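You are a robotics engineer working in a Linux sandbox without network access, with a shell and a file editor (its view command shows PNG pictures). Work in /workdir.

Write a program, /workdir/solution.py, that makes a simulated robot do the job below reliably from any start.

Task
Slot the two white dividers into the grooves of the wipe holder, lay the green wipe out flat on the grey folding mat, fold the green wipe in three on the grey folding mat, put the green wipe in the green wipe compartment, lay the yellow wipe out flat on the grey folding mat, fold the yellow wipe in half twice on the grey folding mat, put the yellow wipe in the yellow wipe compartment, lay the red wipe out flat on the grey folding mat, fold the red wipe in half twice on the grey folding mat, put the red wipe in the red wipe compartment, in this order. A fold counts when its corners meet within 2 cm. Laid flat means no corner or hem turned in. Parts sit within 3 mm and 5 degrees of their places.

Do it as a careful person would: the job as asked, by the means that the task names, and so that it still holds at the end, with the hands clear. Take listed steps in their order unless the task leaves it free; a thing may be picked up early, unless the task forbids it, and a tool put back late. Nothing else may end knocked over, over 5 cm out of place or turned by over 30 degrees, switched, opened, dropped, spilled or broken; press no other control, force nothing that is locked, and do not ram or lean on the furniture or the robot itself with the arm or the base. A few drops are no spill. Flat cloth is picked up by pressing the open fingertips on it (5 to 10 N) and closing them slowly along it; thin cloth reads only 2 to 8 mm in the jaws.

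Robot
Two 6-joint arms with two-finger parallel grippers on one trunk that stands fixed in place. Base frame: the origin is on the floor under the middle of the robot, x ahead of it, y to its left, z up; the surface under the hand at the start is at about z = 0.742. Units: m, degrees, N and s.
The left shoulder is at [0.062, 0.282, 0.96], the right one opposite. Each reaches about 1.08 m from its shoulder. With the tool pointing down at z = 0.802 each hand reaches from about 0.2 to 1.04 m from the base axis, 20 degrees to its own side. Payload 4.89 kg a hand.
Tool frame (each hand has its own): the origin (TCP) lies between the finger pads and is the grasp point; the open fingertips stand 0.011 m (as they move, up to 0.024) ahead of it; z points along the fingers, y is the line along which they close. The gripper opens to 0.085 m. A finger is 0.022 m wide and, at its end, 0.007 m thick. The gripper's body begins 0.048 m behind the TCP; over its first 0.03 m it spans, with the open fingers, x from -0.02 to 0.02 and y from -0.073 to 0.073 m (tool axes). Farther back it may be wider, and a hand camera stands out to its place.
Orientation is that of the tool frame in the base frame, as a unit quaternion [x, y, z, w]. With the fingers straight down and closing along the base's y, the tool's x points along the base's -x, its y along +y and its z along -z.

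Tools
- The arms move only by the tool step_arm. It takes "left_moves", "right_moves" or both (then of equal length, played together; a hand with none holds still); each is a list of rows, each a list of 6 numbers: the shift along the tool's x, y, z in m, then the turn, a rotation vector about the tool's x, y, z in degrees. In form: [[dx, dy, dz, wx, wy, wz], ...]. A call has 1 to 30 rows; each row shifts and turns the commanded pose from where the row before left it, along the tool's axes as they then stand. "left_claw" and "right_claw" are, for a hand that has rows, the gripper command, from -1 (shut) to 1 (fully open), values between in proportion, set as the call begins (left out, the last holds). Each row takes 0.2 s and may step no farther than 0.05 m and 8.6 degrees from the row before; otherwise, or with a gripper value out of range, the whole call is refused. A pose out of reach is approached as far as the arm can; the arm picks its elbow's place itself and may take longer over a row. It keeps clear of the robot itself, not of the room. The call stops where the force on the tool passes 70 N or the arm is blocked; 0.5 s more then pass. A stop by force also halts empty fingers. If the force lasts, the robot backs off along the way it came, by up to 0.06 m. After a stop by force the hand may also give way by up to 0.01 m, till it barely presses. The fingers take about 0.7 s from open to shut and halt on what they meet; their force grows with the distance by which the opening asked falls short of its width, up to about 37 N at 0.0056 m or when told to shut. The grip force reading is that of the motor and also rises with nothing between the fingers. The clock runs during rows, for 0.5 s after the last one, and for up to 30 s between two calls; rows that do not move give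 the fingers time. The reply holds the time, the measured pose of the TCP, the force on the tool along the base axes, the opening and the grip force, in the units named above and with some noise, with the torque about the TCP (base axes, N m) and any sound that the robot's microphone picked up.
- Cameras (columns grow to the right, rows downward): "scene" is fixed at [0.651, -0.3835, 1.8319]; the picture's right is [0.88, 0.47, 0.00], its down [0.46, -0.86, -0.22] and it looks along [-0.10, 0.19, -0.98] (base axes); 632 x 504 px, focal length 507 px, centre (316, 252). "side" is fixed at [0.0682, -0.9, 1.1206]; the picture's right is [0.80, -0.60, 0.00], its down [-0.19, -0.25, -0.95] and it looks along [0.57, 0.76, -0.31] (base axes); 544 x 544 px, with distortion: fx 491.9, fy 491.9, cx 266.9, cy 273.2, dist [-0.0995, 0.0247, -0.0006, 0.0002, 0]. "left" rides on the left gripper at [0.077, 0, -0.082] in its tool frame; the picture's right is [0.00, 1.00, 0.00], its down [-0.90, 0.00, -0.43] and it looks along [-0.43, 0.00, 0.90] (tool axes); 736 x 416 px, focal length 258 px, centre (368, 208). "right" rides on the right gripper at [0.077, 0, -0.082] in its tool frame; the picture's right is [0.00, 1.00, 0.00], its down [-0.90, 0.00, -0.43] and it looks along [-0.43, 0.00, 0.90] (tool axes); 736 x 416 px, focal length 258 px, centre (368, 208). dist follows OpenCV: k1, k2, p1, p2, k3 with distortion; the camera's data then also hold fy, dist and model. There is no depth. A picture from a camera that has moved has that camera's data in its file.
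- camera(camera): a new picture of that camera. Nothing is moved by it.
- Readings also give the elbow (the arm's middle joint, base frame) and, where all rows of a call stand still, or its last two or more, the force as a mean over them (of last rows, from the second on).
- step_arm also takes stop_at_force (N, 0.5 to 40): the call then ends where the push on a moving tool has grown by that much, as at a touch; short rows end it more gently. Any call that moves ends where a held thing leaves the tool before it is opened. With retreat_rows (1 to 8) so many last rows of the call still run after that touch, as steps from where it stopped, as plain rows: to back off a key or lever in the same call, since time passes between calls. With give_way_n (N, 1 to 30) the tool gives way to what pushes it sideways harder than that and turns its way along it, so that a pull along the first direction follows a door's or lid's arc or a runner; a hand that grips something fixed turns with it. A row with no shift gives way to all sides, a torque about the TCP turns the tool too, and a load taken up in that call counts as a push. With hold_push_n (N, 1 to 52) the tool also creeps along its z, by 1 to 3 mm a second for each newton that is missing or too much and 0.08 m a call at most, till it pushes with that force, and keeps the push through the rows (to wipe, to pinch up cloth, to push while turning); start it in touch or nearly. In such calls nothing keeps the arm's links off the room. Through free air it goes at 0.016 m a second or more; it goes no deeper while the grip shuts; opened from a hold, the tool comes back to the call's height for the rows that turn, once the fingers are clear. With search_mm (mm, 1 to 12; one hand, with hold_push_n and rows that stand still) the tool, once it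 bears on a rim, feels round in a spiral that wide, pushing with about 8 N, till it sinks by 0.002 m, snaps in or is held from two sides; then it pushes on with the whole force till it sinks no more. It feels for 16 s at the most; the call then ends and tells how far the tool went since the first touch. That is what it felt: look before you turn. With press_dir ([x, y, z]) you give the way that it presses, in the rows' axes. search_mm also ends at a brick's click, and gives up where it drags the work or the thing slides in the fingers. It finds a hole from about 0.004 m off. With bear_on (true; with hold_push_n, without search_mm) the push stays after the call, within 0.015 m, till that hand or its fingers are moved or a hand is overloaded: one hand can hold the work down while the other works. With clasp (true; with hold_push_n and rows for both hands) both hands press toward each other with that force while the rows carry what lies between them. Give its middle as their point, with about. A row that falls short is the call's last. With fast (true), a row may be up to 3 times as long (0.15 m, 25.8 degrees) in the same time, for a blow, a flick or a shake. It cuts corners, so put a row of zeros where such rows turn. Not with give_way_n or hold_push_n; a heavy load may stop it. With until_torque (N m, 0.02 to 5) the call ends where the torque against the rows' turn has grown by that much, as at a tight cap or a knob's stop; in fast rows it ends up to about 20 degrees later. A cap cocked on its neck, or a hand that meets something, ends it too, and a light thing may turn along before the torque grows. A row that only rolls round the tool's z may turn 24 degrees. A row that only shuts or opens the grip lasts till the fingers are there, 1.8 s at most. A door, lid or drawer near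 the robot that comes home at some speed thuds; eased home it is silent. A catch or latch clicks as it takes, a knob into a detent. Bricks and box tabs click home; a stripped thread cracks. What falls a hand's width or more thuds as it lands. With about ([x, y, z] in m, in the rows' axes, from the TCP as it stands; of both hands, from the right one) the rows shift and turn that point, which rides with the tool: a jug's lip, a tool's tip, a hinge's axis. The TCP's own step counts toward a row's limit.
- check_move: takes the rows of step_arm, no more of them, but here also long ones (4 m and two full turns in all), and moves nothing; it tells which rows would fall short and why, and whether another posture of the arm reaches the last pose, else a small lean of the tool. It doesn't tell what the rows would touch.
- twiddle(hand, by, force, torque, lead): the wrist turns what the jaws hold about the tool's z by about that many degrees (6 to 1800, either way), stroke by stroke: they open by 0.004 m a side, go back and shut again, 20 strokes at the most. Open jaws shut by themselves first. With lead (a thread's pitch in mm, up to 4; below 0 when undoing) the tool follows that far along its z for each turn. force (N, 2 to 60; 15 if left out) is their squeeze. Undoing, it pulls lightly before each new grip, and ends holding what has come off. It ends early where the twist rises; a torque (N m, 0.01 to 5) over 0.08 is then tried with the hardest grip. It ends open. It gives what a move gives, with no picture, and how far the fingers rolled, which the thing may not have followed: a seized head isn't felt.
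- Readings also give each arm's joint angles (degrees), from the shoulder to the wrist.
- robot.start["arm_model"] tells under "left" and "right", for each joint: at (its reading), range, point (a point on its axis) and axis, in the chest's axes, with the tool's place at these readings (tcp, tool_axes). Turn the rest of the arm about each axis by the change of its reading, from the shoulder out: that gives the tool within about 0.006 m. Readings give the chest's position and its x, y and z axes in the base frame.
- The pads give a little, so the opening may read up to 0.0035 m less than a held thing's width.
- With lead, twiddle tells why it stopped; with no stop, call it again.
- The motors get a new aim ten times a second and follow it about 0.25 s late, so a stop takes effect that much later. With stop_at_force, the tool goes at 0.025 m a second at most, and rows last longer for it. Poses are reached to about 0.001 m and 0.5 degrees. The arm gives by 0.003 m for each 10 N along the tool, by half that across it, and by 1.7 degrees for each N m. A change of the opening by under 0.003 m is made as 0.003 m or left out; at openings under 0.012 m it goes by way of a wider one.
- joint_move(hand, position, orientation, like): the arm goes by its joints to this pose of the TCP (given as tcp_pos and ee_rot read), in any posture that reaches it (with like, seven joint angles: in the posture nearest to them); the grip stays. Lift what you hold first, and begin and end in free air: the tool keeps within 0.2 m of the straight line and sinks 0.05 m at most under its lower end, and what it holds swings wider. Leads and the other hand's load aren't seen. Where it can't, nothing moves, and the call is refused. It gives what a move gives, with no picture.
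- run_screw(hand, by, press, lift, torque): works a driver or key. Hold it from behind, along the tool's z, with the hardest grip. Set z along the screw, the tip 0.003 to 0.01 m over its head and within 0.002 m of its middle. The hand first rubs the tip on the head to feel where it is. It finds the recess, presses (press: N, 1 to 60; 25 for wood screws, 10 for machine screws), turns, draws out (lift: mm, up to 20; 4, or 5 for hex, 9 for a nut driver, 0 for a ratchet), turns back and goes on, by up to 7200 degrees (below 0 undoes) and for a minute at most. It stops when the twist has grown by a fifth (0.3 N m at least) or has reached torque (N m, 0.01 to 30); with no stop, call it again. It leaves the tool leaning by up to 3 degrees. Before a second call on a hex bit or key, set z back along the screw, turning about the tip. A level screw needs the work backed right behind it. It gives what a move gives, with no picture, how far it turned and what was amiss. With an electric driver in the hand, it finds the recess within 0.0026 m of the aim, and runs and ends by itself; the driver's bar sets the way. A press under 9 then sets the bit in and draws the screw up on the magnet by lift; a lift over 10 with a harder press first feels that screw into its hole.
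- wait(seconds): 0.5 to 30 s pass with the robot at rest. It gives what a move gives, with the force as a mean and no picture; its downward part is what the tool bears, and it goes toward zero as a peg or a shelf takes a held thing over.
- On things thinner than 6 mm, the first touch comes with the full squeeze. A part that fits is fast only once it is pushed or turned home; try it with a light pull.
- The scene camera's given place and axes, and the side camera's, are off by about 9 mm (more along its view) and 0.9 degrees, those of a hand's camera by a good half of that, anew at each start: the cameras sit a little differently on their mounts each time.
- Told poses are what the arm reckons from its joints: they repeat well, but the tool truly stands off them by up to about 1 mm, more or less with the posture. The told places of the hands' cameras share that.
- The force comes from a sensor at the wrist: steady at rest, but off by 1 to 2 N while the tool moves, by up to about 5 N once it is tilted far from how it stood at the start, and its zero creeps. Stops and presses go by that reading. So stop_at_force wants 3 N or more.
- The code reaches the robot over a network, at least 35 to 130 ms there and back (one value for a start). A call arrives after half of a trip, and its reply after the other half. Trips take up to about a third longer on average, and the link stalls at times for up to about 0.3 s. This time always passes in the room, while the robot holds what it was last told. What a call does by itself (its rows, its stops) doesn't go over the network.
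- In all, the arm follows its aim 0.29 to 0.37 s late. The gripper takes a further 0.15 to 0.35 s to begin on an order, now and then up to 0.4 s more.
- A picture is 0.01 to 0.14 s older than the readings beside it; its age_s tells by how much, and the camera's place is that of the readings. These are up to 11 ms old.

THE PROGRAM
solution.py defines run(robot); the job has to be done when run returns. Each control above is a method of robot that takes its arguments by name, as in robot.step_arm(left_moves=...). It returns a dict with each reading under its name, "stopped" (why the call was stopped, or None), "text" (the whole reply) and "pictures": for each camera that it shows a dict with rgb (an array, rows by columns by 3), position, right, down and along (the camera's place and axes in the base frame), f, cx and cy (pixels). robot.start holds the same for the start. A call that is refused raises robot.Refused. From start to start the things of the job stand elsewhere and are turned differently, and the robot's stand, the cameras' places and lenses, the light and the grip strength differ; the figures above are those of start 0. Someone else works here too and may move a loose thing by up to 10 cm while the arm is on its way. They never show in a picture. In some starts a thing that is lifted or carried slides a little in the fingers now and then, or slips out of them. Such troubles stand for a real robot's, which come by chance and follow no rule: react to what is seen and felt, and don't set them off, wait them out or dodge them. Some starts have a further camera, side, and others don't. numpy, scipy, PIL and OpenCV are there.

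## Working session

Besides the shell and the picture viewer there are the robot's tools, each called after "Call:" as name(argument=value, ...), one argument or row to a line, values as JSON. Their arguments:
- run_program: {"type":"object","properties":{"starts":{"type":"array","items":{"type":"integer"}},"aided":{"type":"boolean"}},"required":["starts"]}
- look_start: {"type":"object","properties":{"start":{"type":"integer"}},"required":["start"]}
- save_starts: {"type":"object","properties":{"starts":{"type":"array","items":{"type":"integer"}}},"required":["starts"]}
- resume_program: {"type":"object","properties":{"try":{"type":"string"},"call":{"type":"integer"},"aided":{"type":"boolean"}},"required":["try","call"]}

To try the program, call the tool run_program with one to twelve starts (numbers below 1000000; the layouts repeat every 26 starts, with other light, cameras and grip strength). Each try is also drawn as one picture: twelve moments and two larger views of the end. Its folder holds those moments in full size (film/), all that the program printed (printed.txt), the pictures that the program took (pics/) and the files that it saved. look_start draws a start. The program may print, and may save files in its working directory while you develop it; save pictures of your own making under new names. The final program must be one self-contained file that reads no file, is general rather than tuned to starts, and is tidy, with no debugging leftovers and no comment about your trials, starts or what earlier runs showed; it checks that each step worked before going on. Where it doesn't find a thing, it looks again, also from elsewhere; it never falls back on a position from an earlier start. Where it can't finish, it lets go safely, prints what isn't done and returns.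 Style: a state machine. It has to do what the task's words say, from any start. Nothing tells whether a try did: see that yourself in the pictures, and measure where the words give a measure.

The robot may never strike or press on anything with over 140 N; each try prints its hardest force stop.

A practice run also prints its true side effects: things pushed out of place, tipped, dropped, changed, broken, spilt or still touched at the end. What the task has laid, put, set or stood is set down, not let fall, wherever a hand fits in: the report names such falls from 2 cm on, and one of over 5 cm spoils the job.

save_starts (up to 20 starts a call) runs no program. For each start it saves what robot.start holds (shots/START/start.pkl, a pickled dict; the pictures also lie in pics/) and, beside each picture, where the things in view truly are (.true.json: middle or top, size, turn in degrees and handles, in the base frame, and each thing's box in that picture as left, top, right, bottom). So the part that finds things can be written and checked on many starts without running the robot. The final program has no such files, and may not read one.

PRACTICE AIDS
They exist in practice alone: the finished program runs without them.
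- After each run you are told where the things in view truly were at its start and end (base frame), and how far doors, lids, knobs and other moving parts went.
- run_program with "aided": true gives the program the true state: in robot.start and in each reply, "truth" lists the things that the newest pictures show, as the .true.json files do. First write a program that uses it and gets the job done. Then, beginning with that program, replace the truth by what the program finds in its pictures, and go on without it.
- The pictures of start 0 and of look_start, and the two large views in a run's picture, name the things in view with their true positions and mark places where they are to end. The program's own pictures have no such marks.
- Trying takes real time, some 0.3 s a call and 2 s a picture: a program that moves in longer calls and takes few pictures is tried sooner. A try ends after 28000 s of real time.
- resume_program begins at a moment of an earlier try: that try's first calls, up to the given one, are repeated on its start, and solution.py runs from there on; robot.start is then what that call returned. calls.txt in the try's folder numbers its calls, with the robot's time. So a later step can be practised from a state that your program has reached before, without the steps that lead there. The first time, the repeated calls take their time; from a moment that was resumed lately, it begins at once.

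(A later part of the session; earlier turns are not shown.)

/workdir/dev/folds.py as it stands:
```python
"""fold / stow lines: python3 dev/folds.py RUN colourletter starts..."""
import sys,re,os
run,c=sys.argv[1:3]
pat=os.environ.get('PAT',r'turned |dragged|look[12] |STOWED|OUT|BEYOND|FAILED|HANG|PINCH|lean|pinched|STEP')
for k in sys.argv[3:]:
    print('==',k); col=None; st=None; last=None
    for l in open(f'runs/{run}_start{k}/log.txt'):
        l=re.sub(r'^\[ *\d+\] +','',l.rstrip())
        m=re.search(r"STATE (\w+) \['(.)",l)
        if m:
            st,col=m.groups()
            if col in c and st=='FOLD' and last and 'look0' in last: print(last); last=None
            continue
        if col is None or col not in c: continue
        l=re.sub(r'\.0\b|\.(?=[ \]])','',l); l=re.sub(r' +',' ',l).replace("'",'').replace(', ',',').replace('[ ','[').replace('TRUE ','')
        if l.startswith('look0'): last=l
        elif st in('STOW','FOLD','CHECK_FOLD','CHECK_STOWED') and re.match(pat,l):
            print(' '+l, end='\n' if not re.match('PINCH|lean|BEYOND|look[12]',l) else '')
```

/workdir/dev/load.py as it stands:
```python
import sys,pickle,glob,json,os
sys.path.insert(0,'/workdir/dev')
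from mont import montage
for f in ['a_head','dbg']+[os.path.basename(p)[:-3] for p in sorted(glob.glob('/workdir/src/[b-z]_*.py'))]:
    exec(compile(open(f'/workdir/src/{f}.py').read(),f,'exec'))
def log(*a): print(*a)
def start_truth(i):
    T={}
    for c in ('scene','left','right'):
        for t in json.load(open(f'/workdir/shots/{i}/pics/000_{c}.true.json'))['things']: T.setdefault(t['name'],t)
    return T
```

Call:
run_program(
  starts=[41,48,9,35,27,23,5,24,49,40,8,19],
  aided=true,
)

```text
start 41: the program ran to its end; ended at 219 s after 116 calls; force stops 1, the hardest at 70 N; side effects: none; picture: runs/118_start41/film.png
truly, at the start (base frame, m): white divider middle [0.801, -0.465, 0.78], turned -90.0 degrees; white divider middle [0.845, -0.465, 0.78], turned -90.0 degrees; green wipe middle [0.879, -0.055, 0.755], its own corners [[0.899, -0.02, 0.741], [0.836, 0.043, 0.754], [0.821, -0.149, 0.741], [0.955, -0.166, 0.743]], 35% lying open; grey folding mat top [0.588, -0.105, 0.741], turned -90.0 degrees; green wipe compartment top [0.694, -0.473, 0.744], turned -90.0 degrees; yellow wipe middle [0.502, 0.266, 0.754], its own corners [[0.509, 0.233, 0.741], [0.572, 0.181, 0.751], [0.485, 0.322, 0.751], [0.423, 0.372, 0.742]], 31% lying open; yellow wipe compartment top [0.532, -0.387, 0.744], turned -90.0 degrees; red wipe middle [0.824, 0.27, 0.757], its own corners [[0.802, 0.282, 0.741], [0.737, 0.228, 0.759], [0.847, 0.274, 0.764], [0.929, 0.318, 0.744]], 28% lying open; red wipe compartment top [0.532, -0.559, 0.744], turned -90.0 degrees
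truly, at the end (base frame, m): white divider middle [0.801, -0.465, 0.78], turned -90.0 degrees; white divider middle [0.845, -0.465, 0.78], turned -90.0 degrees; green wipe middle [0.879, -0.055, 0.755], its own corners [[0.899, -0.02, 0.741], [0.836, 0.043, 0.754], [0.821, -0.149, 0.741], [0.955, -0.166, 0.743]], 35% lying open; grey folding mat top [0.588, -0.105, 0.741], turned -90.0 degrees; green wipe compartment top [0.694, -0.473, 0.744], turned -90.0 degrees; yellow wipe middle [0.502, 0.266, 0.754], its own corners [[0.509, 0.233, 0.741], [0.572, 0.181, 0.751], [0.485, 0.322, 0.751], [0.423, 0.372, 0.742]], 31% lying open; yellow wipe compartment top [0.532, -0.387, 0.744], turned -90.0 degrees; red wipe middle [0.526, -0.555, 0.75], its own corners [[0.458, -0.492, 0.755], [0.471, -0.495, 0.765], [0.453, -0.495, 0.745], [0.461, -0.493, 0.746]], 24% lying open; red wipe compartment top [0.532, -0.559, 0.744], turned -90.0 degrees
Done.

start 48: the program ran to its end; ended at 222 s after 131 calls; force stops 1, the hardest at 70 N; side effects: none; picture: runs/118_start48/film.png
truly, at the start (base frame, m): white divider middle [0.701, -0.365, 0.78], turned -90.0 degrees; white divider middle [0.745, -0.365, 0.78], turned -90.0 degrees; green wipe middle [0.773, 0.045, 0.754], its own corners [[0.785, 0.086, 0.741], [0.719, 0.136, 0.751], [0.746, -0.054, 0.741], [0.844, -0.058, 0.743]], 34% lying open; grey folding mat top [0.488, -0.005, 0.741], turned -90.0 degrees; green wipe compartment top [0.594, -0.373, 0.744], turned -90.0 degrees; yellow wipe middle [0.43, 0.308, 0.756], its own corners [[0.41, 0.272, 0.741], [0.478, 0.209, 0.756], [0.455, 0.411, 0.741], [0.35, 0.363, 0.742]], 28% lying open; yellow wipe compartment top [0.432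, -0.287, 0.744], turned -90.0 degrees; red wipe middle [0.723, 0.384, 0.755], its own corners [[0.694, 0.367, 0.741], [0.644, 0.306, 0.748], [0.828, 0.401, 0.741], [0.799, 0.49, 0.742]], 35% lying open; red wipe compartment top [0.432, -0.459, 0.744], turned -90.0 degrees
truly, at the end (base frame, m): white divider middle [0.701, -0.365, 0.78], turned -90.0 degrees; white divider middle [0.745, -0.365, 0.78], turned -90.0 degrees; green wipe middle [0.773, 0.045, 0.754], its own corners [[0.785, 0.086, 0.741], [0.719, 0.136, 0.751], [0.746, -0.054, 0.741], [0.844, -0.058, 0.743]], 34% lying open; grey folding mat top [0.488, -0.005, 0.741], turned -90.0 degrees; green wipe compartment top [0.594, -0.373, 0.744], turned -90.0 degrees; yellow wipe middle [0.43, 0.308, 0.756], its own corners [[0.41, 0.272, 0.741], [0.478, 0.209, 0.756], [0.455, 0.411, 0.741], [0.35, 0.363, 0.742]], 28% lying open; yellow wipe compartment top [0.432, -0.287, 0.744], turned -90.0 degrees; red wipe middle [0.453, 0.028, 0.747], its own corners [[0.395, -0.077, 0.742], [0.337, 0.065, 0.752], [0.588, 0.168, 0.742], [0.382, 0.033, 0.757]], 46% lying open; red wipe compartment top [0.432, -0.459, 0.744], turned -90.0 degrees
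Not done: the red wipe

start 9: the program ran to its end; ended at 210 s after 113 calls; force stops 0; side effects: none; picture: runs/118_start9/film.png
truly, at the start (base frame, m): white divider middle [0.851, -0.315, 0.78], turned -90.0 degrees; white divider middle [0.895, -0.315, 0.78], turned -90.0 degrees; green wipe middle [0.945, 0.1, 0.756], its own corners [[0.969, 0.131, 0.741], [0.907, 0.194, 0.763], [0.848, 0.034, 0.741], [0.963, -0.002, 0.745]], 31% lying open; grey folding mat top [0.638, 0.045, 0.741], turned -90.0 degrees; green wipe compartment top [0.744, -0.323, 0.744], turned -90.0 degrees; yellow wipe middle [0.548, 0.394, 0.756], its own corners [[0.52, 0.358, 0.741], [0.583, 0.293, 0.75], [0.608, 0.481, 0.741], [0.471, 0.508, 0.744]], 36% lying open; yellow wipe compartment top [0.582, -0.237, 0.744], turned -90.0 degrees; red wipe middle [0.806, 0.421, 0.756], its own corners [[0.778, 0.449, 0.741], [0.701, 0.412, 0.753], [0.884, 0.385, 0.742], [0.916, 0.487, 0.746]], 35% lying open; red wipe compartment top [0.582, -0.409, 0.744], turned -90.0 degrees
truly, at the end (base frame, m): white divider middle [0.851, -0.315, 0.78], turned -90.0 degrees; white divider middle [0.895, -0.315, 0.78], turned -90.0 degrees; green wipe middle [0.945, 0.1, 0.756], its own corners [[0.969, 0.131, 0.741], [0.907, 0.194, 0.763], [0.848, 0.034, 0.741], [0.963, -0.002, 0.745]], 31% lying open; grey folding mat top [0.638, 0.045, 0.741], turned -90.0 degrees; green wipe compartment top [0.744, -0.323, 0.744], turned -90.0 degrees; yellow wipe middle [0.548, 0.394, 0.756], its own corners [[0.52, 0.358, 0.741], [0.583, 0.293, 0.75], [0.608, 0.481, 0.741], [0.471, 0.508, 0.744]], 36% lying open; yellow wipe compartment top [0.582, -0.237, 0.744],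 turned -90.0 degrees; red wipe middle [0.631, 0.057, 0.743], its own corners [[0.496, -0.081, 0.745], [0.77, -0.073, 0.746], [0.767, 0.196, 0.746], [0.502, 0.185, 0.751]], 98% lying open; red wipe compartment top [0.582, -0.409, 0.744], turned -90.0 degrees
Not done: the red wipe

start 35: the program ran to its end; ended at 185 s after 112 calls; force stops 1, the hardest at 70 N; side effects: none; picture: runs/118_start35/film.png
truly, at the start (base frame, m): white divider middle [0.851, -0.315, 0.78], turned -90.0 degrees; white divider middle [0.895, -0.315, 0.78], turned -90.0 degrees; green wipe middle [0.945, 0.1, 0.756], its own corners [[0.969, 0.131, 0.741], [0.907, 0.194, 0.763], [0.848, 0.034, 0.741], [0.963, -0.002, 0.745]], 31% lying open; grey folding mat top [0.638, 0.045, 0.741], turned -90.0 degrees; green wipe compartment top [0.744, -0.323, 0.744], turned -90.0 degrees; yellow wipe middle [0.548, 0.394, 0.756], its own corners [[0.52, 0.358, 0.741], [0.583, 0.293, 0.75], [0.608, 0.481, 0.741], [0.471, 0.508, 0.744]], 36% lying open; yellow wipe compartment top [0.582, -0.237, 0.744], turned -90.0 degrees; red wipe middle [0.806, 0.421, 0.756], its own corners [[0.778, 0.449, 0.741], [0.701, 0.412, 0.753], [0.884, 0.385, 0.742], [0.916, 0.487, 0.746]], 35% lying open; red wipe compartment top [0.582, -0.409, 0.744], turned -90.0 degrees
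truly, at the end (base frame, m): white divider middle [0.851, -0.315, 0.78], turned -90.0 degrees; white divider middle [0.895, -0.315, 0.78], turned -90.0 degrees; green wipe middle [0.945, 0.1, 0.756], its own corners [[0.969, 0.131, 0.741], [0.907, 0.194, 0.763], [0.848, 0.034, 0.741], [0.963, -0.002, 0.745]], 31% lying open; grey folding mat top [0.638, 0.045, 0.741], turned -90.0 degrees; green wipe compartment top [0.744, -0.323, 0.744], turned -90.0 degrees; yellow wipe middle [0.548, 0.394, 0.756], its own corners [[0.52, 0.358, 0.741], [0.583, 0.293, 0.75], [0.608, 0.481, 0.741], [0.471, 0.508, 0.744]], 36% lying open; yellow wipe compartment top [0.582, -0.237, 0.744], turned -90.0 degrees; red wipe middle [0.579, -0.413, 0.75], its own corners [[0.518, -0.456, 0.745], [0.506, -0.458, 0.765], [0.504, -0.457, 0.756], [0.511, -0.477, 0.749]], 26% lying open; red wipe compartment top [0.582, -0.409, 0.744], turned -90.0 degrees
Done.

start 27: the program ran to its end; ended at 172 s after 98 calls; force stops 0; side effects: none; picture: runs/118_start27/film.png
truly, at the start (base frame, m): white divider middle [0.751, -0.365, 0.78], turned -90.0 degrees; white divider middle [0.795, -0.365, 0.78], turned -90.0 degrees; green wipe middle [0.838, 0.109, 0.756], its own corners [[0.867, 0.136, 0.741], [0.816, 0.206, 0.761], [0.777, 0.029, 0.741], [0.871, 0.016, 0.743]], 26% lying open; grey folding mat top [0.538, -0.005, 0.741], turned -90.0 degrees; green wipe compartment top [0.644, -0.373, 0.744], turned -90.0 degrees; yellow wipe middle [0.483, 0.299, 0.756], its own corners [[0.458, 0.273, 0.741], [0.521, 0.206, 0.758], [0.549, 0.387, 0.741], [0.451, 0.408, 0.742]], 30% lying open; yellow wipe compartment top [0.482, -0.287, 0.744], turned -90.0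 degrees; red wipe middle [0.72, 0.341, 0.755], its own corners [[0.682, 0.363, 0.741], [0.62, 0.293, 0.756], [0.81, 0.301, 0.741], [0.819, 0.417, 0.742]], 33% lying open; red wipe compartment top [0.482, -0.459, 0.744], turned -90.0 degrees
truly, at the end (base frame, m): white divider middle [0.751, -0.365, 0.78], turned -90.0 degrees; white divider middle [0.795, -0.365, 0.78], turned -90.0 degrees; green wipe middle [0.838, 0.109, 0.756], its own corners [[0.867, 0.136, 0.741], [0.816, 0.206, 0.761], [0.777, 0.029, 0.741], [0.871, 0.016, 0.743]], 26% lying open; grey folding mat top [0.538, -0.005, 0.741], turned -90.0 degrees; green wipe compartment top [0.644, -0.373, 0.744], turned -90.0 degrees; yellow wipe middle [0.483, 0.299, 0.756], its own corners [[0.458, 0.273, 0.741], [0.521, 0.206, 0.758], [0.549, 0.387, 0.741], [0.451, 0.408, 0.742]], 30% lying open; yellow wipe compartment top [0.482, -0.287, 0.744], turned -90.0 degrees; red wipe middle [0.47, -0.463, 0.749], its own corners [[0.402, -0.403, 0.745], [0.404, -0.403, 0.747], [0.399, -0.402, 0.749], [0.399, -0.406, 0.759]], 25% lying open; red wipe compartment top [0.482, -0.459, 0.744], turned -90.0 degrees
Done.

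start 23: the program ran to its end; ended at 155 s after 96 calls; force stops 0; side effects: none; picture: runs/118_start23/film.png
truly, at the start (base frame, m): white divider middle [0.751, -0.465, 0.78], turned -90.0 degrees; white divider middle [0.795, -0.465, 0.78], turned -90.0 degrees; green wipe middle [0.848, 0.019, 0.757], its own corners [[0.874, 0.054, 0.741], [0.816, 0.109, 0.757], [0.859, -0.016, 0.741], [0.899, -0.078, 0.743]], 25% lying open; grey folding mat top [0.538, -0.105, 0.741], turned -90.0 degrees; green wipe compartment top [0.644, -0.473, 0.744], turned -90.0 degrees; yellow wipe middle [0.479, 0.278, 0.757], its own corners [[0.471, 0.247, 0.741], [0.559, 0.216, 0.751], [0.514, 0.382, 0.741], [0.384, 0.355, 0.741]], 33% lying open; yellow wipe compartment top [0.482, -0.387, 0.744], turned -90.0 degrees; red wipe middle [0.72, 0.24, 0.755], its own corners [[0.682, 0.263, 0.741], [0.62, 0.193, 0.756], [0.81, 0.2, 0.741], [0.819, 0.316, 0.742]], 33% lying open; red wipe compartment top [0.482, -0.559, 0.744], turned -90.0 degrees
truly, at the end (base frame, m): white divider middle [0.751, -0.465, 0.78], turned -90.0 degrees; white divider middle [0.795, -0.465, 0.78], turned -90.0 degrees; green wipe middle [0.848, 0.019, 0.757], its own corners [[0.874, 0.054, 0.741], [0.816, 0.109, 0.757], [0.859, -0.016, 0.741], [0.899, -0.078, 0.743]], 25% lying open; grey folding mat top [0.538, -0.105, 0.741], turned -90.0 degrees; green wipe compartment top [0.644, -0.473, 0.744], turned -90.0 degrees; yellow wipe middle [0.479, 0.278, 0.757], its own corners [[0.471, 0.247, 0.741], [0.559, 0.216, 0.751], [0.514, 0.382, 0.741], [0.384, 0.355, 0.741]], 33% lying open; yellow wipe compartment top [0.482, -0.387, 0.744], turned -90.0 degrees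; red wipe middle [0.486, -0.559, 0.751], its own corners [[0.416, -0.49, 0.745], [0.419, -0.489, 0.747], [0.416, -0.488, 0.749], [0.525, -0.615, 0.762]], 24% lying open; red wipe compartment top [0.482, -0.559, 0.744], turned -90.0 degrees
Done.

start 5: the program ran to its end; ended at 207 s after 123 calls; force stops 0; side effects: none; picture: runs/118_start5/film.png
truly, at the start (base frame, m): white divider middle [0.801, -0.365, 0.78], turned -90.0 degrees; white divider middle [0.845, -0.365, 0.78], turned -90.0 degrees; green wipe middle [0.883, 0.09, 0.757], its own corners [[0.896, 0.126, 0.741], [0.83, 0.182, 0.761], [0.881, -0.026, 0.75], [0.893, 0.008, 0.741]], 28% lying open; grey folding mat top [0.588, -0.005, 0.741], turned -90.0 degrees; green wipe compartment top [0.694, -0.373, 0.744], turned -90.0 degrees; yellow wipe middle [0.545, 0.321, 0.755], its own corners [[0.543, 0.292, 0.741], [0.601, 0.228, 0.755], [0.515, 0.383, 0.743], [0.524, 0.403, 0.741]], 26% lying open; yellow wipe compartment top [0.532, -0.287, 0.744], turned -90.0 degrees; red wipe middle [0.814, 0.385, 0.754], its own corners [[0.773, 0.41, 0.741], [0.715, 0.346, 0.751], [0.909, 0.335, 0.741], [0.929, 0.454, 0.743]], 33% lying open; red wipe compartment top [0.532, -0.459, 0.744], turned -90.0 degrees
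truly, at the end (base frame, m): white divider middle [0.801, -0.365, 0.78], turned -90.0 degrees; white divider middle [0.845, -0.365, 0.78], turned -90.0 degrees; green wipe middle [0.883, 0.09, 0.757], its own corners [[0.896, 0.126, 0.741], [0.83, 0.182, 0.761], [0.881, -0.026, 0.75], [0.893, 0.008, 0.741]], 28% lying open; grey folding mat top [0.588, -0.005, 0.741], turned -90.0 degrees; green wipe compartment top [0.694, -0.373, 0.744], turned -90.0 degrees; yellow wipe middle [0.545, 0.321, 0.755], its own corners [[0.543, 0.292, 0.741], [0.601, 0.228, 0.755], [0.515, 0.383, 0.743], [0.524, 0.403, 0.741]], 26% lying open; yellow wipe compartment top [0.532, -0.287, 0.744], turned -90.0 degrees; red wipe middle [0.547, -0.459, 0.752], its own corners [[0.469, -0.415, 0.751], [0.465, -0.396, 0.745], [0.459, -0.399, 0.748], [0.58, -0.433, 0.75]], 25% lying open; red wipe compartment top [0.532, -0.459, 0.744], turned -90.0 degrees
fold: the fingers did not catch the corner
Done.

start 24: the program ran to its end; ended at 171 s after 95 calls; force stops 0; side effects: none; picture: runs/118_start24/film.png
truly, at the start (base frame, m): white divider middle [0.801, -0.465, 0.78], turned -90.0 degrees; white divider middle [0.845, -0.465, 0.78], turned -90.0 degrees; green wipe middle [0.909, 0.005, 0.755], its own corners [[0.916, 0.046, 0.741], [0.874, 0.11, 0.754], [0.9, -0.082, 0.745], [0.988, -0.037, 0.743]], 29% lying open; grey folding mat top [0.588, -0.105, 0.741], turned -90.0 degrees; green wipe compartment top [0.694, -0.473, 0.744], turned -90.0 degrees; yellow wipe middle [0.526, 0.265, 0.755], its own corners [[0.499, 0.227, 0.741], [0.56, 0.16, 0.755], [0.589, 0.354, 0.741], [0.443, 0.379, 0.743]], 38% lying open; yellow wipe compartment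 top [0.532, -0.387, 0.744], turned -90.0 degrees; red wipe middle [0.77, 0.24, 0.755], its own corners [[0.732, 0.263, 0.741], [0.67, 0.193, 0.756], [0.86, 0.2, 0.741], [0.869, 0.316, 0.742]], 33% lying open; red wipe compartment top [0.532, -0.559, 0.744], turned -90.0 degrees
truly, at the end (base frame, m): white divider middle [0.801, -0.465, 0.78], turned -90.0 degrees; white divider middle [0.845, -0.465, 0.78], turned -90.0 degrees; green wipe middle [0.909, 0.005, 0.755], its own corners [[0.916, 0.046, 0.741], [0.874, 0.11, 0.754], [0.9, -0.082, 0.745], [0.988, -0.037, 0.743]], 29% lying open; grey folding mat top [0.588, -0.105, 0.741], turned -90.0 degrees; green wipe compartment top [0.694, -0.473, 0.744], turned -90.0 degrees; yellow wipe middle [0.526, 0.265, 0.755], its own corners [[0.499, 0.227, 0.741], [0.56, 0.16, 0.755], [0.589, 0.354, 0.741], [0.443, 0.379, 0.743]], 38% lying open; yellow wipe compartment top [0.532, -0.387, 0.744], turned -90.0 degrees; red wipe middle [0.534, -0.571, 0.75], its own corners [[0.449, -0.527, 0.745], [0.453, -0.524, 0.746], [0.464, -0.506, 0.747], [0.582, -0.608, 0.762]], 25% lying open; red wipe compartment top [0.532, -0.559, 0.744], turned -90.0 degrees
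Done.

start 49: the program ran to its end; ended at 188 s after 113 calls; force stops 0; side effects: none; picture: runs/118_start49/film.png
truly, at the start (base frame, m): white divider middle [0.751, -0.465, 0.78], turned -90.0 degrees; white divider middle [0.795, -0.465, 0.78], turned -90.0 degrees; green wipe middle [0.848, 0.02, 0.757], its own corners [[0.874, 0.055, 0.741], [0.815, 0.109, 0.757], [0.859, -0.016, 0.741], [0.899, -0.077, 0.743]], 25% lying open; grey folding mat top [0.538, -0.105, 0.741], turned -90.0 degrees; green wipe compartment top [0.644, -0.473, 0.744], turned -90.0 degrees; yellow wipe middle [0.479, 0.278, 0.757], its own corners [[0.471, 0.247, 0.741], [0.559, 0.216, 0.751], [0.514, 0.382, 0.741], [0.384, 0.355, 0.741]], 33% lying open; yellow wipe compartment top [0.482, -0.387, 0.744], turned -90.0 degrees; red wipe middle [0.72, 0.241, 0.755], its own corners [[0.682, 0.263, 0.741], [0.62, 0.193, 0.756], [0.81, 0.201, 0.741], [0.819, 0.317, 0.742]], 33% lying open; red wipe compartment top [0.482, -0.559, 0.744], turned -90.0 degrees
truly, at the end (base frame, m): white divider middle [0.751, -0.465, 0.78], turned -90.0 degrees; white divider middle [0.795, -0.465, 0.78], turned -90.0 degrees; green wipe middle [0.848, 0.02, 0.757], its own corners [[0.874, 0.055, 0.741], [0.815, 0.109, 0.757], [0.859, -0.016, 0.741], [0.899, -0.077, 0.743]], 25% lying open; grey folding mat top [0.538, -0.105, 0.741], turned -90.0 degrees; green wipe compartment top [0.644, -0.473, 0.744], turned -90.0 degrees; yellow wipe middle [0.479, 0.278, 0.757], its own corners [[0.471, 0.247, 0.741], [0.559, 0.216, 0.751], [0.514, 0.382, 0.741], [0.384, 0.355, 0.741]], 33% lying open; yellow wipe compartment top [0.482, -0.387, 0.744], turned -90.0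 degrees; red wipe middle [0.498, -0.55, 0.752], its own corners [[0.436, -0.485, 0.747], [0.442, -0.485, 0.745], [0.446, -0.482, 0.761], [0.431, -0.491, 0.754]], 24% lying open; red wipe compartment top [0.482, -0.559, 0.744], turned -90.0 degrees
Done.

start 40: the program ran to its end; ended at 195 s after 111 calls; force stops 0; side effects: none; picture: runs/118_start40/film.png
truly, at the start (base frame, m): white divider middle [0.901, -0.465, 0.78], turned -90.0 degrees; white divider middle [0.945, -0.465, 0.78], turned -90.0 degrees; green wipe middle [0.985, -0.047, 0.755], its own corners [[1.002, -0.011, 0.741], [0.937, 0.05, 0.761], [0.932, -0.134, 0.741], [1.046, -0.156, 0.744]], 32% lying open; grey folding mat top [0.688, -0.105, 0.741], turned -90.0 degrees; green wipe compartment top [0.794, -0.473, 0.744], turned -90.0 degrees; yellow wipe middle [0.605, 0.198, 0.759], its own corners [[0.567, 0.157, 0.741], [0.629, 0.104, 0.762], [0.689, 0.259, 0.741], [0.578, 0.287, 0.743]], 27% lying open; yellow wipe compartment top [0.632, -0.387, 0.744], turned -90.0 degrees; red wipe middle [0.891, 0.246, 0.757], its own corners [[0.861, 0.263, 0.741], [0.792, 0.205, 0.75], [0.973, 0.229, 0.742], [0.987, 0.301, 0.741]], 34% lying open; red wipe compartment top [0.632, -0.559, 0.744], turned -90.0 degrees
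truly, at the end (base frame, m): white divider middle [0.901, -0.465, 0.78], turned -90.0 degrees; white divider middle [0.945, -0.465, 0.78], turned -90.0 degrees; green wipe middle [0.985, -0.047, 0.755], its own corners [[1.002, -0.011, 0.741], [0.937, 0.05, 0.761], [0.932, -0.134, 0.741], [1.046, -0.156, 0.744]], 32% lying open; grey folding mat top [0.688, -0.105, 0.741], turned -90.0 degrees; green wipe compartment top [0.794, -0.473, 0.744], turned -90.0 degrees; yellow wipe middle [0.605, 0.198, 0.759], its own corners [[0.567, 0.157, 0.741], [0.629, 0.104, 0.762], [0.689, 0.259, 0.741], [0.578, 0.287, 0.743]], 27% lying open; yellow wipe compartment top [0.632, -0.387, 0.744], turned -90.0 degrees; red wipe middle [0.622, -0.551, 0.748], its own corners [[0.577, -0.476, 0.762], [0.549, -0.49, 0.752], [0.552, -0.489, 0.746], [0.554, -0.49, 0.745]], 27% lying open; red wipe compartment top [0.632, -0.559, 0.744], turned -90.0 degrees
Done.

start 8: the program ran to its end; ended at 192 s after 115 calls; force stops 1, the hardest at 70 N; side effects: none; picture: runs/118_start8/film.png
truly, at the start (base frame, m): white divider middle [0.701, -0.315, 0.78], turned -90.0 degrees; white divider middle [0.745, -0.315, 0.78], turned -90.0 degrees; green wipe middle [0.755, 0.122, 0.756], its own corners [[0.782, 0.16, 0.741], [0.712, 0.221, 0.763], [0.699, 0.025, 0.741], [0.831, 0.019, 0.745]], 33% lying open; grey folding mat top [0.488, 0.045, 0.741], turned -90.0 degrees; green wipe compartment top [0.594, -0.323, 0.744], turned -90.0 degrees; yellow wipe middle [0.431, 0.362, 0.756], its own corners [[0.416, 0.325, 0.741], [0.477, 0.258, 0.759], [0.478, 0.458, 0.741], [0.368, 0.451, 0.741]], 34% lying open; yellow wipe compartment top [0.432,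 -0.237, 0.744], turned -90.0 degrees; red wipe middle [0.689, 0.459, 0.755], its own corners [[0.654, 0.463, 0.741], [0.623, 0.381, 0.756], [0.783, 0.444, 0.741], [0.747, 0.572, 0.742]], 36% lying open; red wipe compartment top [0.432, -0.409, 0.744], turned -90.0 degrees
truly, at the end (base frame, m): white divider middle [0.701, -0.315, 0.78], turned -90.0 degrees; white divider middle [0.745, -0.315, 0.78], turned -90.0 degrees; green wipe middle [0.755, 0.122, 0.756], its own corners [[0.782, 0.16, 0.741], [0.712, 0.221, 0.763], [0.699, 0.025, 0.741], [0.831, 0.019, 0.745]], 33% lying open; grey folding mat top [0.488, 0.045, 0.741], turned -90.0 degrees; green wipe compartment top [0.594, -0.323, 0.744], turned -90.0 degrees; yellow wipe middle [0.537, 0.061, 0.75], its own corners [[0.549, 0.108, 0.749], [0.534, 0.129, 0.751], [0.52, 0.122, 0.769], [0.551, 0.146, 0.758]], 29% lying open; yellow wipe compartment top [0.432, -0.237, 0.744], turned -90.0 degrees; red wipe middle [0.419, -0.416, 0.751], its own corners [[0.356, -0.477, 0.756], [0.356, -0.492, 0.748], [0.349, -0.448, 0.752], [0.369, -0.476, 0.756]], 25% lying open; red wipe compartment top [0.432, -0.409, 0.744], turned -90.0 degrees
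Done.

start 19: the program ran to its end; ended at 194 s after 115 calls; force stops 0; side effects: none; picture: runs/118_start19/film.png
truly, at the start (base frame, m): white divider middle [0.851, -0.465, 0.78], turned -90.0 degrees; white divider middle [0.895, -0.465, 0.78], turned -90.0 degrees; green wipe middle [0.969, -0.031, 0.754], its own corners [[0.974, 0.008, 0.741], [0.905, 0.052, 0.756], [0.936, -0.126, 0.741], [1.061, -0.133, 0.742]], 34% lying open; grey folding mat top [0.638, -0.105, 0.741], turned -90.0 degrees; green wipe compartment top [0.744, -0.473, 0.744], turned -90.0 degrees; yellow wipe middle [0.587, 0.192, 0.756], its own corners [[0.573, 0.159, 0.741], [0.631, 0.101, 0.753], [0.638, 0.287, 0.741], [0.495, 0.291, 0.743]], 34% lying open; yellow wipe compartment top [0.582, -0.387, 0.744], turned -90.0 degrees; red wipe middle [0.883, 0.249, 0.755], its own corners [[0.842, 0.275, 0.741], [0.783, 0.221, 0.748], [0.967, 0.188, 0.741], [0.972, 0.299, 0.741]], 37% lying open; red wipe compartment top [0.582, -0.559, 0.744], turned -90.0 degrees
truly, at the end (base frame, m): white divider middle [0.851, -0.465, 0.78], turned -90.0 degrees; white divider middle [0.895, -0.465, 0.78], turned -90.0 degrees; green wipe middle [0.969, -0.031, 0.754], its own corners [[0.974, 0.008, 0.741], [0.905, 0.052, 0.756], [0.936, -0.126, 0.741], [1.061, -0.133, 0.742]], 34% lying open; grey folding mat top [0.638, -0.105, 0.741], turned -90.0 degrees; green wipe compartment top [0.744, -0.473, 0.744], turned -90.0 degrees; yellow wipe middle [0.587, 0.192, 0.756], its own corners [[0.573, 0.159, 0.741], [0.631, 0.101, 0.753], [0.638, 0.287, 0.741], [0.495, 0.291, 0.743]], 34% lying open; yellow wipe compartment top [0.582, -0.387, 0.744], turned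 -90.0 degrees; red wipe middle [0.641, -0.101, 0.743], its own corners [[0.516, -0.249, 0.748], [0.768, -0.228, 0.742], [0.769, 0.045, 0.742], [0.506, 0.016, 0.754]], 98% lying open; red wipe compartment top [0.582, -0.559, 0.744], turned -90.0 degrees
spread: the pinch did not catch the wipe
Not done: the red wipe
```

```bash
cd /workdir; PAT='look[12] |STOWED|FAILED|PINCH|OVER|placed|pinched|lean' python3 dev/folds.py 118 r 41 48 35 27 23 5 24 49 40 8 | sed 's/max2d/m/; s/\[(l,R,0,\(.*\)),(r,R,0,\(.*\))\]/\1 \2/'; grep -h -B1 -A3 "passed\|70 N\|stopped" runs/118_start{41,48,35,8}/log.txt | grep -E "STATE|passed|force on" | cut -c1-260
```

```text
== 41
look0 r 0.97 -136,155,2 135,147,13 133,-123,7 -137,-118,1
 PINCH 0.0032 0.0027 lean 45 look1 r 0.5 -213,-56,-5 -210,-53,-19 59,-55,1 60,-49,4 m 6 3d 15 OVER 22 17
 PINCH face 0.0025 0.0025 pinched r 0.48 -198,-46,39 -193,-51,33 59,-55,1 60,-49,4 m 7 3d 9
 lean 45 roll 152 placed r 0.25 69,-45,26 64,-49,23 59,-55,1 62,-52,2 m 14 3d 29
 look2 r 0.27 78,-45,13 69,-44,22 59,-55,1 62,-51,2 m 21 3d 26 PINCH [(r,4,0,0.0065)] pinched r 0.23 76,-46,11 63,-43,21 59,-55,1 61,-52,2 max2d 19 3d 24
 STOWED r 0.24 -131,-387,14 -118,-390,24 -136,-390,4 -128,-388,5 m 18 3d 27
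== 48
== 35
look0 r 0.97 130,150,6 127,-124,13 -139,-126,14 -135,144,19
 PINCH 0.0028 0.0024 lean 40 look1 r 0.5 63,52,5 -212,54,-10 -213,50,12 57,45,20 m 9 3d 22 OVER 24 24
 PINCH face 0.0024 0.0024 pinched r 0.48 63,52,5 -192,47,32 -192,46,32 57,45,20 m 9 3d 18
 lean 35 roll 164 placed r 0.25 63,52,4 60,49,22 61,48,22 65,51,5 m 5 3d 19
 look2 r 0.25 63,52,4 64,46,23 67,49,12 64,50,6 m 6 3d 20 PINCH [(r,4,0,0.0064)] pinched r 0.22 63,52,4 64,45,23 67,49,13 64,50,6 max2d 7 3d 20
 STOWED r 0.26 -120,-501,4 -132,-503,24 -134,-502,15 -127,-522,8 m 22 3d 25
== 27
look0 r 0.98 126,-119,1 -142,-123,3 -146,154,1 128,153,11
 PINCH 0.0027 0.0024 lean 45 look1 r 0.49 56,-55,1 59,-53,4 -215,-53,-11 -210,-52,-24 m 5 3d 14 OVER 25 25
 PINCH face 0.0024 0.0027 pinched r 0.47 56,-55,1 59,-53,4 -193,-48,34 -194,-48,34 m 4 3d 5
 lean 45 roll 170 placed r 0.25 56,-55,1 60,-53,3 57,-53,21 59,-53,24 m 4 3d 23
 look2 r 0.26 56,-55,1 60,-53,3 65,-53,6 65,-52,16 m 9 3d 18 PINCH [(r,4,0,0.0072)] pinched r 0.21 56,-55,1 60,-53,3 65,-53,6 64,-50,15 max2d 9 3d 17
 STOWED r 0.25 -135,-397,4 -133,-397,6 -138,-396,8 -138,-400,18 m 6 3d 15
== 23
look0 r 0.98 130,-147,7 -145,-146,4 -143,131,1 130,115,15
 PINCH 0.0025 0.0025 lean 45 look1 r 0.5 59,-55,1 60,-53,5 -215,-55,-10 -202,-50,-24 m 14 3d 20 OVER 24 24
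 PINCH face 0.0021 0.0025 pinched r 0.49 59,-55,1 60,-53,5 -195,-49,34 -202,-49,-24 m 7 3d 58
 lean 45 roll 152 placed r 0.26 59,-55,1 60,-53,2 61,-49,24 -52,63,12 m 6 3d 24
 look2 r 0.27 59,-55,1 60,-53,3 68,-51,5 -52,63,11 m 10 3d 11 PINCH [(r,4,0,0.008)] pinched r 0.22 59,-55,1 61,-53,3 69,-51,5 -39,60,36 max2d 11 3d 11
 STOWED r 0.24 -121,-385,4 -118,-384,6 -121,-383,8 -12,-510,21 m 3 3d 4
== 5
look0 r 0.97 131,147,8 127,-125,13 -143,-127,4 -135,146,9
 PINCH 0.0023 0.0027 lean 40 look1 r 0.52 -213,-53,-7 62,-54,1 66,-54,5 -208,-48,7 m 7 3d 16 OVER 22 16
 PINCH face 0 0.0023 pinched r 0.51 -174,-42,26 62,-54,1 66,-54,5 -172,-38,26 m 4 3d 6
 FAILED the fingers did not catch the corner
 look1 r 0.52 -213,-52,-7 62,-54,1 66,-54,5 -204,-48,14 m 10 3d 23 OVER 23 18
 PINCH face 0.0017 0.0853 pinched r 0.51 -190,-45,31 62,-54,1 66,-54,5 -157,-35,24 m 34 3d 35
 lean 40 roll 180 placed r 0.26 62,-45,20 62,-54,1 66,-54,5 -36,-22,7 m 10 3d 21
 look2 r 0.27 55,-51,5 62,-54,1 66,-54,5 -38,-24,12 m 11 3d 11 PINCH [(r,4,0,0.0067)] pinched r 0.23 56,-46,8 62,-54,1 66,-54,5 -44,-17,9 max2d 13 3d 13
 STOWED r 0.25 -118,-411,10 -122,-392,4 -128,-395,7 -7,-429,9 m 19 3d 20
== 24
look0 r 0.98 108,-135,1 -164,-112,4 -140,163,1 129,122,16
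 PINCH 0.0028 0.0028 lean 45 look1 r 0.5 57,-55,1 59,-54,5 -213,-54,-13 -198,-49,-25 m 16 3d 20 OVER 22 18
 PINCH face 0.0016 0.0028 pinched r 0.48 57,-55,1 59,-54,5 -182,-47,22 -198,-49,-24 m 16 3d 49
 lean 45 roll 154 placed r 0.25 58,-55,1 60,-54,2 53,-51,10 -49,61,14 m 8 3d 11
 look2 r 0.26 58,-55,1 60,-54,3 59,-53,6 -52,62,13 m 2 3d 5 PINCH [(r,4,0,0.0064)] pinched r 0.21 58,-55,1 59,-52,3 58,-51,6 -31,45,40 max2d 4 3d 6
 STOWED r 0.25 -140,-421,4 -136,-418,5 -125,-400,6 -7,-502,21 m 26 3d 26
== 49
look0 r 1 -145,-124,1 132,-126,1 138,144,9 -133,151,11
 PINCH 0.0032 0.0028 lean 45 look1 r 0.51 65,-53,5 59,-53,3 -206,-51,-22 -212,-48,-3 m 7 3d 20 OVER 14 10
 PINCH face 0.0024 0.0024 pinched r 0.49 65,-53,5 59,-53,3 -194,-48,36 -191,-43,34 m 6 3d 6
 lean 45 roll 152 placed r 0.25 66,-53,3 59,-53,1 75,-48,25 71,-43,21 m 17 3d 29
 look2 r 0.27 68,-51,2 59,-53,1 76,-45,17 80,-40,3 m 25 3d 25 PINCH [(r,4,0,0.0088)] pinched r 0.22 68,-51,2 59,-53,1 72,-43,18 79,-39,5 max2d 24 3d 25
 STOWED r 0.24 -103,-381,6 -97,-381,4 -93,-378,20 -108,-387,13 m 17 3d 19
== 40
look0 r 0.97 131,145,10 -145,144,3 -142,-134,1 129,-126,12
 PINCH 0.0032 0.0025 lean 45 look1 r 0.52 -213,-54,-10 -210,-56,3 66,-55,2 60,-56,1 m 6 3d 13 OVER 20 20
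 PINCH face 0.0025 0.0027 pinched r 0.5 -193,-48,33 -192,-49,33 65,-55,2 60,-56,1 m 5 3d 5
 lean 25 roll 156 placed r 0.25 65,-52,27 64,-53,23 67,-54,2 60,-56,1 m 7 3d 27
 look2 r 0.26 72,-52,18 75,-52,8 67,-54,2 60,-56,1 m 16 3d 21 PINCH [(r,4,0,0.0085)] pinched r 0.22 67,-52,17 72,-52,7 67,-54,2 60,-56,1 max2d 13 3d 18
 STOWED r 0.27 -113,-373,21 -141,-387,11 -138,-386,5 -136,-387,4 m 31 3d 33
== 8
look0 r 0.96 -141,-114,1 -123,154,7 144,147,20 128,-122,10
 PINCH 0.004 0.0023 lean 40 look1 r 0.5 -215,51,-16 44,55,34 55,53,1 -213,50,-20 m 11 3d 35 OVER 23 22
 PINCH face 0.0023 0.0023 pinched r 0.48 -202,30,41 44,55,33 55,53,1 -200,32,39 m 11 3d 34
 lean 45 roll 160 placed r 0.25 65,29,30 63,55,8 55,53,1 64,31,30 m 26 3d 39
 look2 r 0.26 76,38,26 68,53,21 55,53,1 69,38,33 m 26 3d 38 PINCH [(r,4,0,0.0068)] pinched r 0.22 74,36,26 66,51,22 55,53,1 66,35,33 max2d 25 3d 38
 STOWED r 0.25 -133,-522,15 -133,-537,7 -140,-493,11 -120,-521,15 m 45 3d 45
[  160]   t=65.7 (2.0s, real 6.6) l [0.7129, -0.0342, 0.7713] e3 F[0.9, 1.3, -1.6] o0.0115  stopped in row 1 (right hand): the force on the tool passed its limit at 70 N (the readings are from after the ['stops so far: 1, the hardest at 70 N']
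[  193]   t=76.6 (1.4s, real 3.5) l [0.3731, -0.015, 1.0627] e172 F[1.8, -0.8, -0.4] o0.0027 r [0.3746, -0.166, 1.0634] e67 F[0.5, 2.5, 0.0] o0.0025 {'stop_at_force': 3} stopped in row 2 (right hand): the force on the tool changed by as much as was asked; the 
[  223] STATE INSPECT_WIPE ['red'] 87
[  227] STATE SPREAD ['red'] 90
[  280]   t=109.9 (4.5s, real 11.9) l [0.3733, 0.0656, 1.0614] e91 F[1.5, -1.7, -0.7] o0.0025 r [0.3741, -0.1979, 1.061] e35 F[0.5, 2.8, -0.7] o0.0025 {'stop_at_force': 3} stopped in row 10 (right hand): the force on the tool changed by as much as was asked; t
[  305] STATE INSPECT_WIPE ['red'] 119
[  309] STATE FOLD ['red'] 122
[  391] STATE CHECK_FOLD ['red'] 154
[  463] STATE CHECK_FOLD ['red'] 178
[  467] STATE STOW ['red'] 182
[  590] STATE CHECK_STOWED ['red'] 216
[  174]   t=68.0 (3.2s, real 10.2) l [0.2723, 0.1337, 1.0614] e123 F[0.4, -0.1, -0.7] o0.0015 r [0.2726, -0.085, 1.0597] e49 F[-0.9, -0.2, 1.6] o0.0047 {'stop_at_force': 3} stopped in row 7 (left hand): the force on the tool changed by as much as was asked; th
[  245]   t=97.0 (1.2s, real 3.0) l [0.2729, 0.1178, 1.0629] e131 F[0.3, -1.8, -0.1] o0.0028 r [0.2742, -0.0978, 1.0632] e28 F[-0.6, 1.3, -0.2] o0.0037 {'stop_at_force': 3} stopped in row 2 (left hand): the force on the tool changed by as much as was asked; th
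[  326]   t=125.0 (1.1s, real 3.5) l [0.2738, 0.1223, 1.0618] e126 F[0.4, -1.4, 0.0] o0.0028 r [0.2747, -0.1016, 1.0629] e24 F[0.2, 1.2, 0.5] o0.0053 {'stop_at_force': 3} stopped in row 2 (left hand): the force on the tool changed by as much as was asked; the 
[  410]   t=157.2 (1.5s, real 3.7) l [0.2738, 0.1305, 1.0633] e117 F[-0.8, -1.5, 0.0] o0.0025 r [0.2751, -0.1072, 1.0633] e17 F[0.1, 1.5, 0.0] o0.0099 {'stop_at_force': 3} stopped in row 3 (right hand): the force on the tool changed by as much as was asked; th
[  453]   t=176.5 (1.2s, real 3.5) l [0.3669, 0.1233, 0.7671] e3 F[0.8, -0.6, 2.4] o0.0112 r [0.3674, -0.0936, 0.7682] e3 F[-0.5, 0.4, 3.4] o0.0115 {'hold_push_n': 7.0} stopped in row 1 (left hand): the force on the tool passed its limit at 70 N (the readings 
[  472]   t=183.0 (1.2s, real 2.8) l [0.2722, 0.1196, 1.0645] e129 F[0.1, -1.0, -0.2] o0.0025 r [0.2728, -0.1024, 1.0626] e23 F[0.2, 1.1, 0.3] o0.0053 {'stop_at_force': 3} stopped in row 2 (left hand): the force on the tool changed by as much as was asked; the
[  503] STATE INSPECT_WIPE ['red'] 192
[  123]   t=59.3 (1.3s, real 4.0) l [0.4229, 0.1685, 1.0615] e131 F[0.4, -1.1, -0.7] o0.0024 r [0.4232, -0.0474, 1.0632] e28 F[0.1, 2.2, -0.4] o0.002 {'stop_at_force': 3} stopped in row 2 (right hand): the force on the tool changed by as much as was asked; the
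[  190]   t=86.2 (1.1s, real 3.2) l [0.4242, 0.1828, 1.0622] e114 F[0.2, -0.6, -1.9] o0.0024 r [0.4223, -0.0643, 1.0614] e9 F[-0.5, 1.3, 0.2] o0.0028 {'stop_at_force': 3} stopped in row 2 (left hand): the force on the tool changed by as much as was asked; the 
[  380]   t=150.2 (1.6s, real 4.8) l [0.7346, 0.086, 0.809] e30 F[0.4, 1.0, -1.2] o0.0164 r [0.6881, -0.0554, 0.7927] e45 F[1.4, 3.4, -3.0] o0.016  stopped in row 6 (right hand): the force on the tool passed its limit at 70 N (the readings are from after the [
[  380] STATE CHECK_FOLD ['red'] 150
[  383] STATE STOW ['red'] 154
[  483] STATE CHECK_STOWED ['red'] 182
[  143]   t=58.1 (1.5s, real 5.0) l [0.2747, 0.19, 1.0639] e107 F[0.4, -1.2, -0.2] o0.0032 r [0.2756, -0.0612, 1.0622] e12 F[0.5, 1.4, 0.3] o0.0029 {'stop_at_force': 3} stopped in row 3 (right hand): the force on the tool changed by as much as was asked; the c
[  239]   t=92.0 (1.4s, real 3.8) l [0.2731, 0.1873, 1.0615] e110 F[-0.1, -2.6, -0.9] o0.0029 r [0.274, -0.0633, 1.0622] e10 F[0.9, 2.4, 0.2] o0.0023 {'stop_at_force': 3} stopped in row 2 (right hand): the force on the tool changed by as much as was asked; the
[  460]   t=155.0 (1.6s, real 5.2) l [0.5832, 0.0853, 0.8039] e31 F[-0.7, 0.4, -1.6] o0.0156 r [0.527, -0.0561, 0.7928] e45 F[-0.4, 4.8, -1.4] o0.016  stopped in row 6 (right hand): the force on the tool passed its limit at 70 N (the readings are from after th
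[  460] STATE CHECK_FOLD ['red'] 155
[  464] STATE STOW ['red'] 158
[  567] STATE CHECK_STOWED ['red'] 189
```

```bash
cd /workdir && N=1 python3 dev/pick.py 118 'look2 [yr]' 0.095 5 1.35 41 48 35 27 23 5 24 49 40 8
```

```text
(no output)
```

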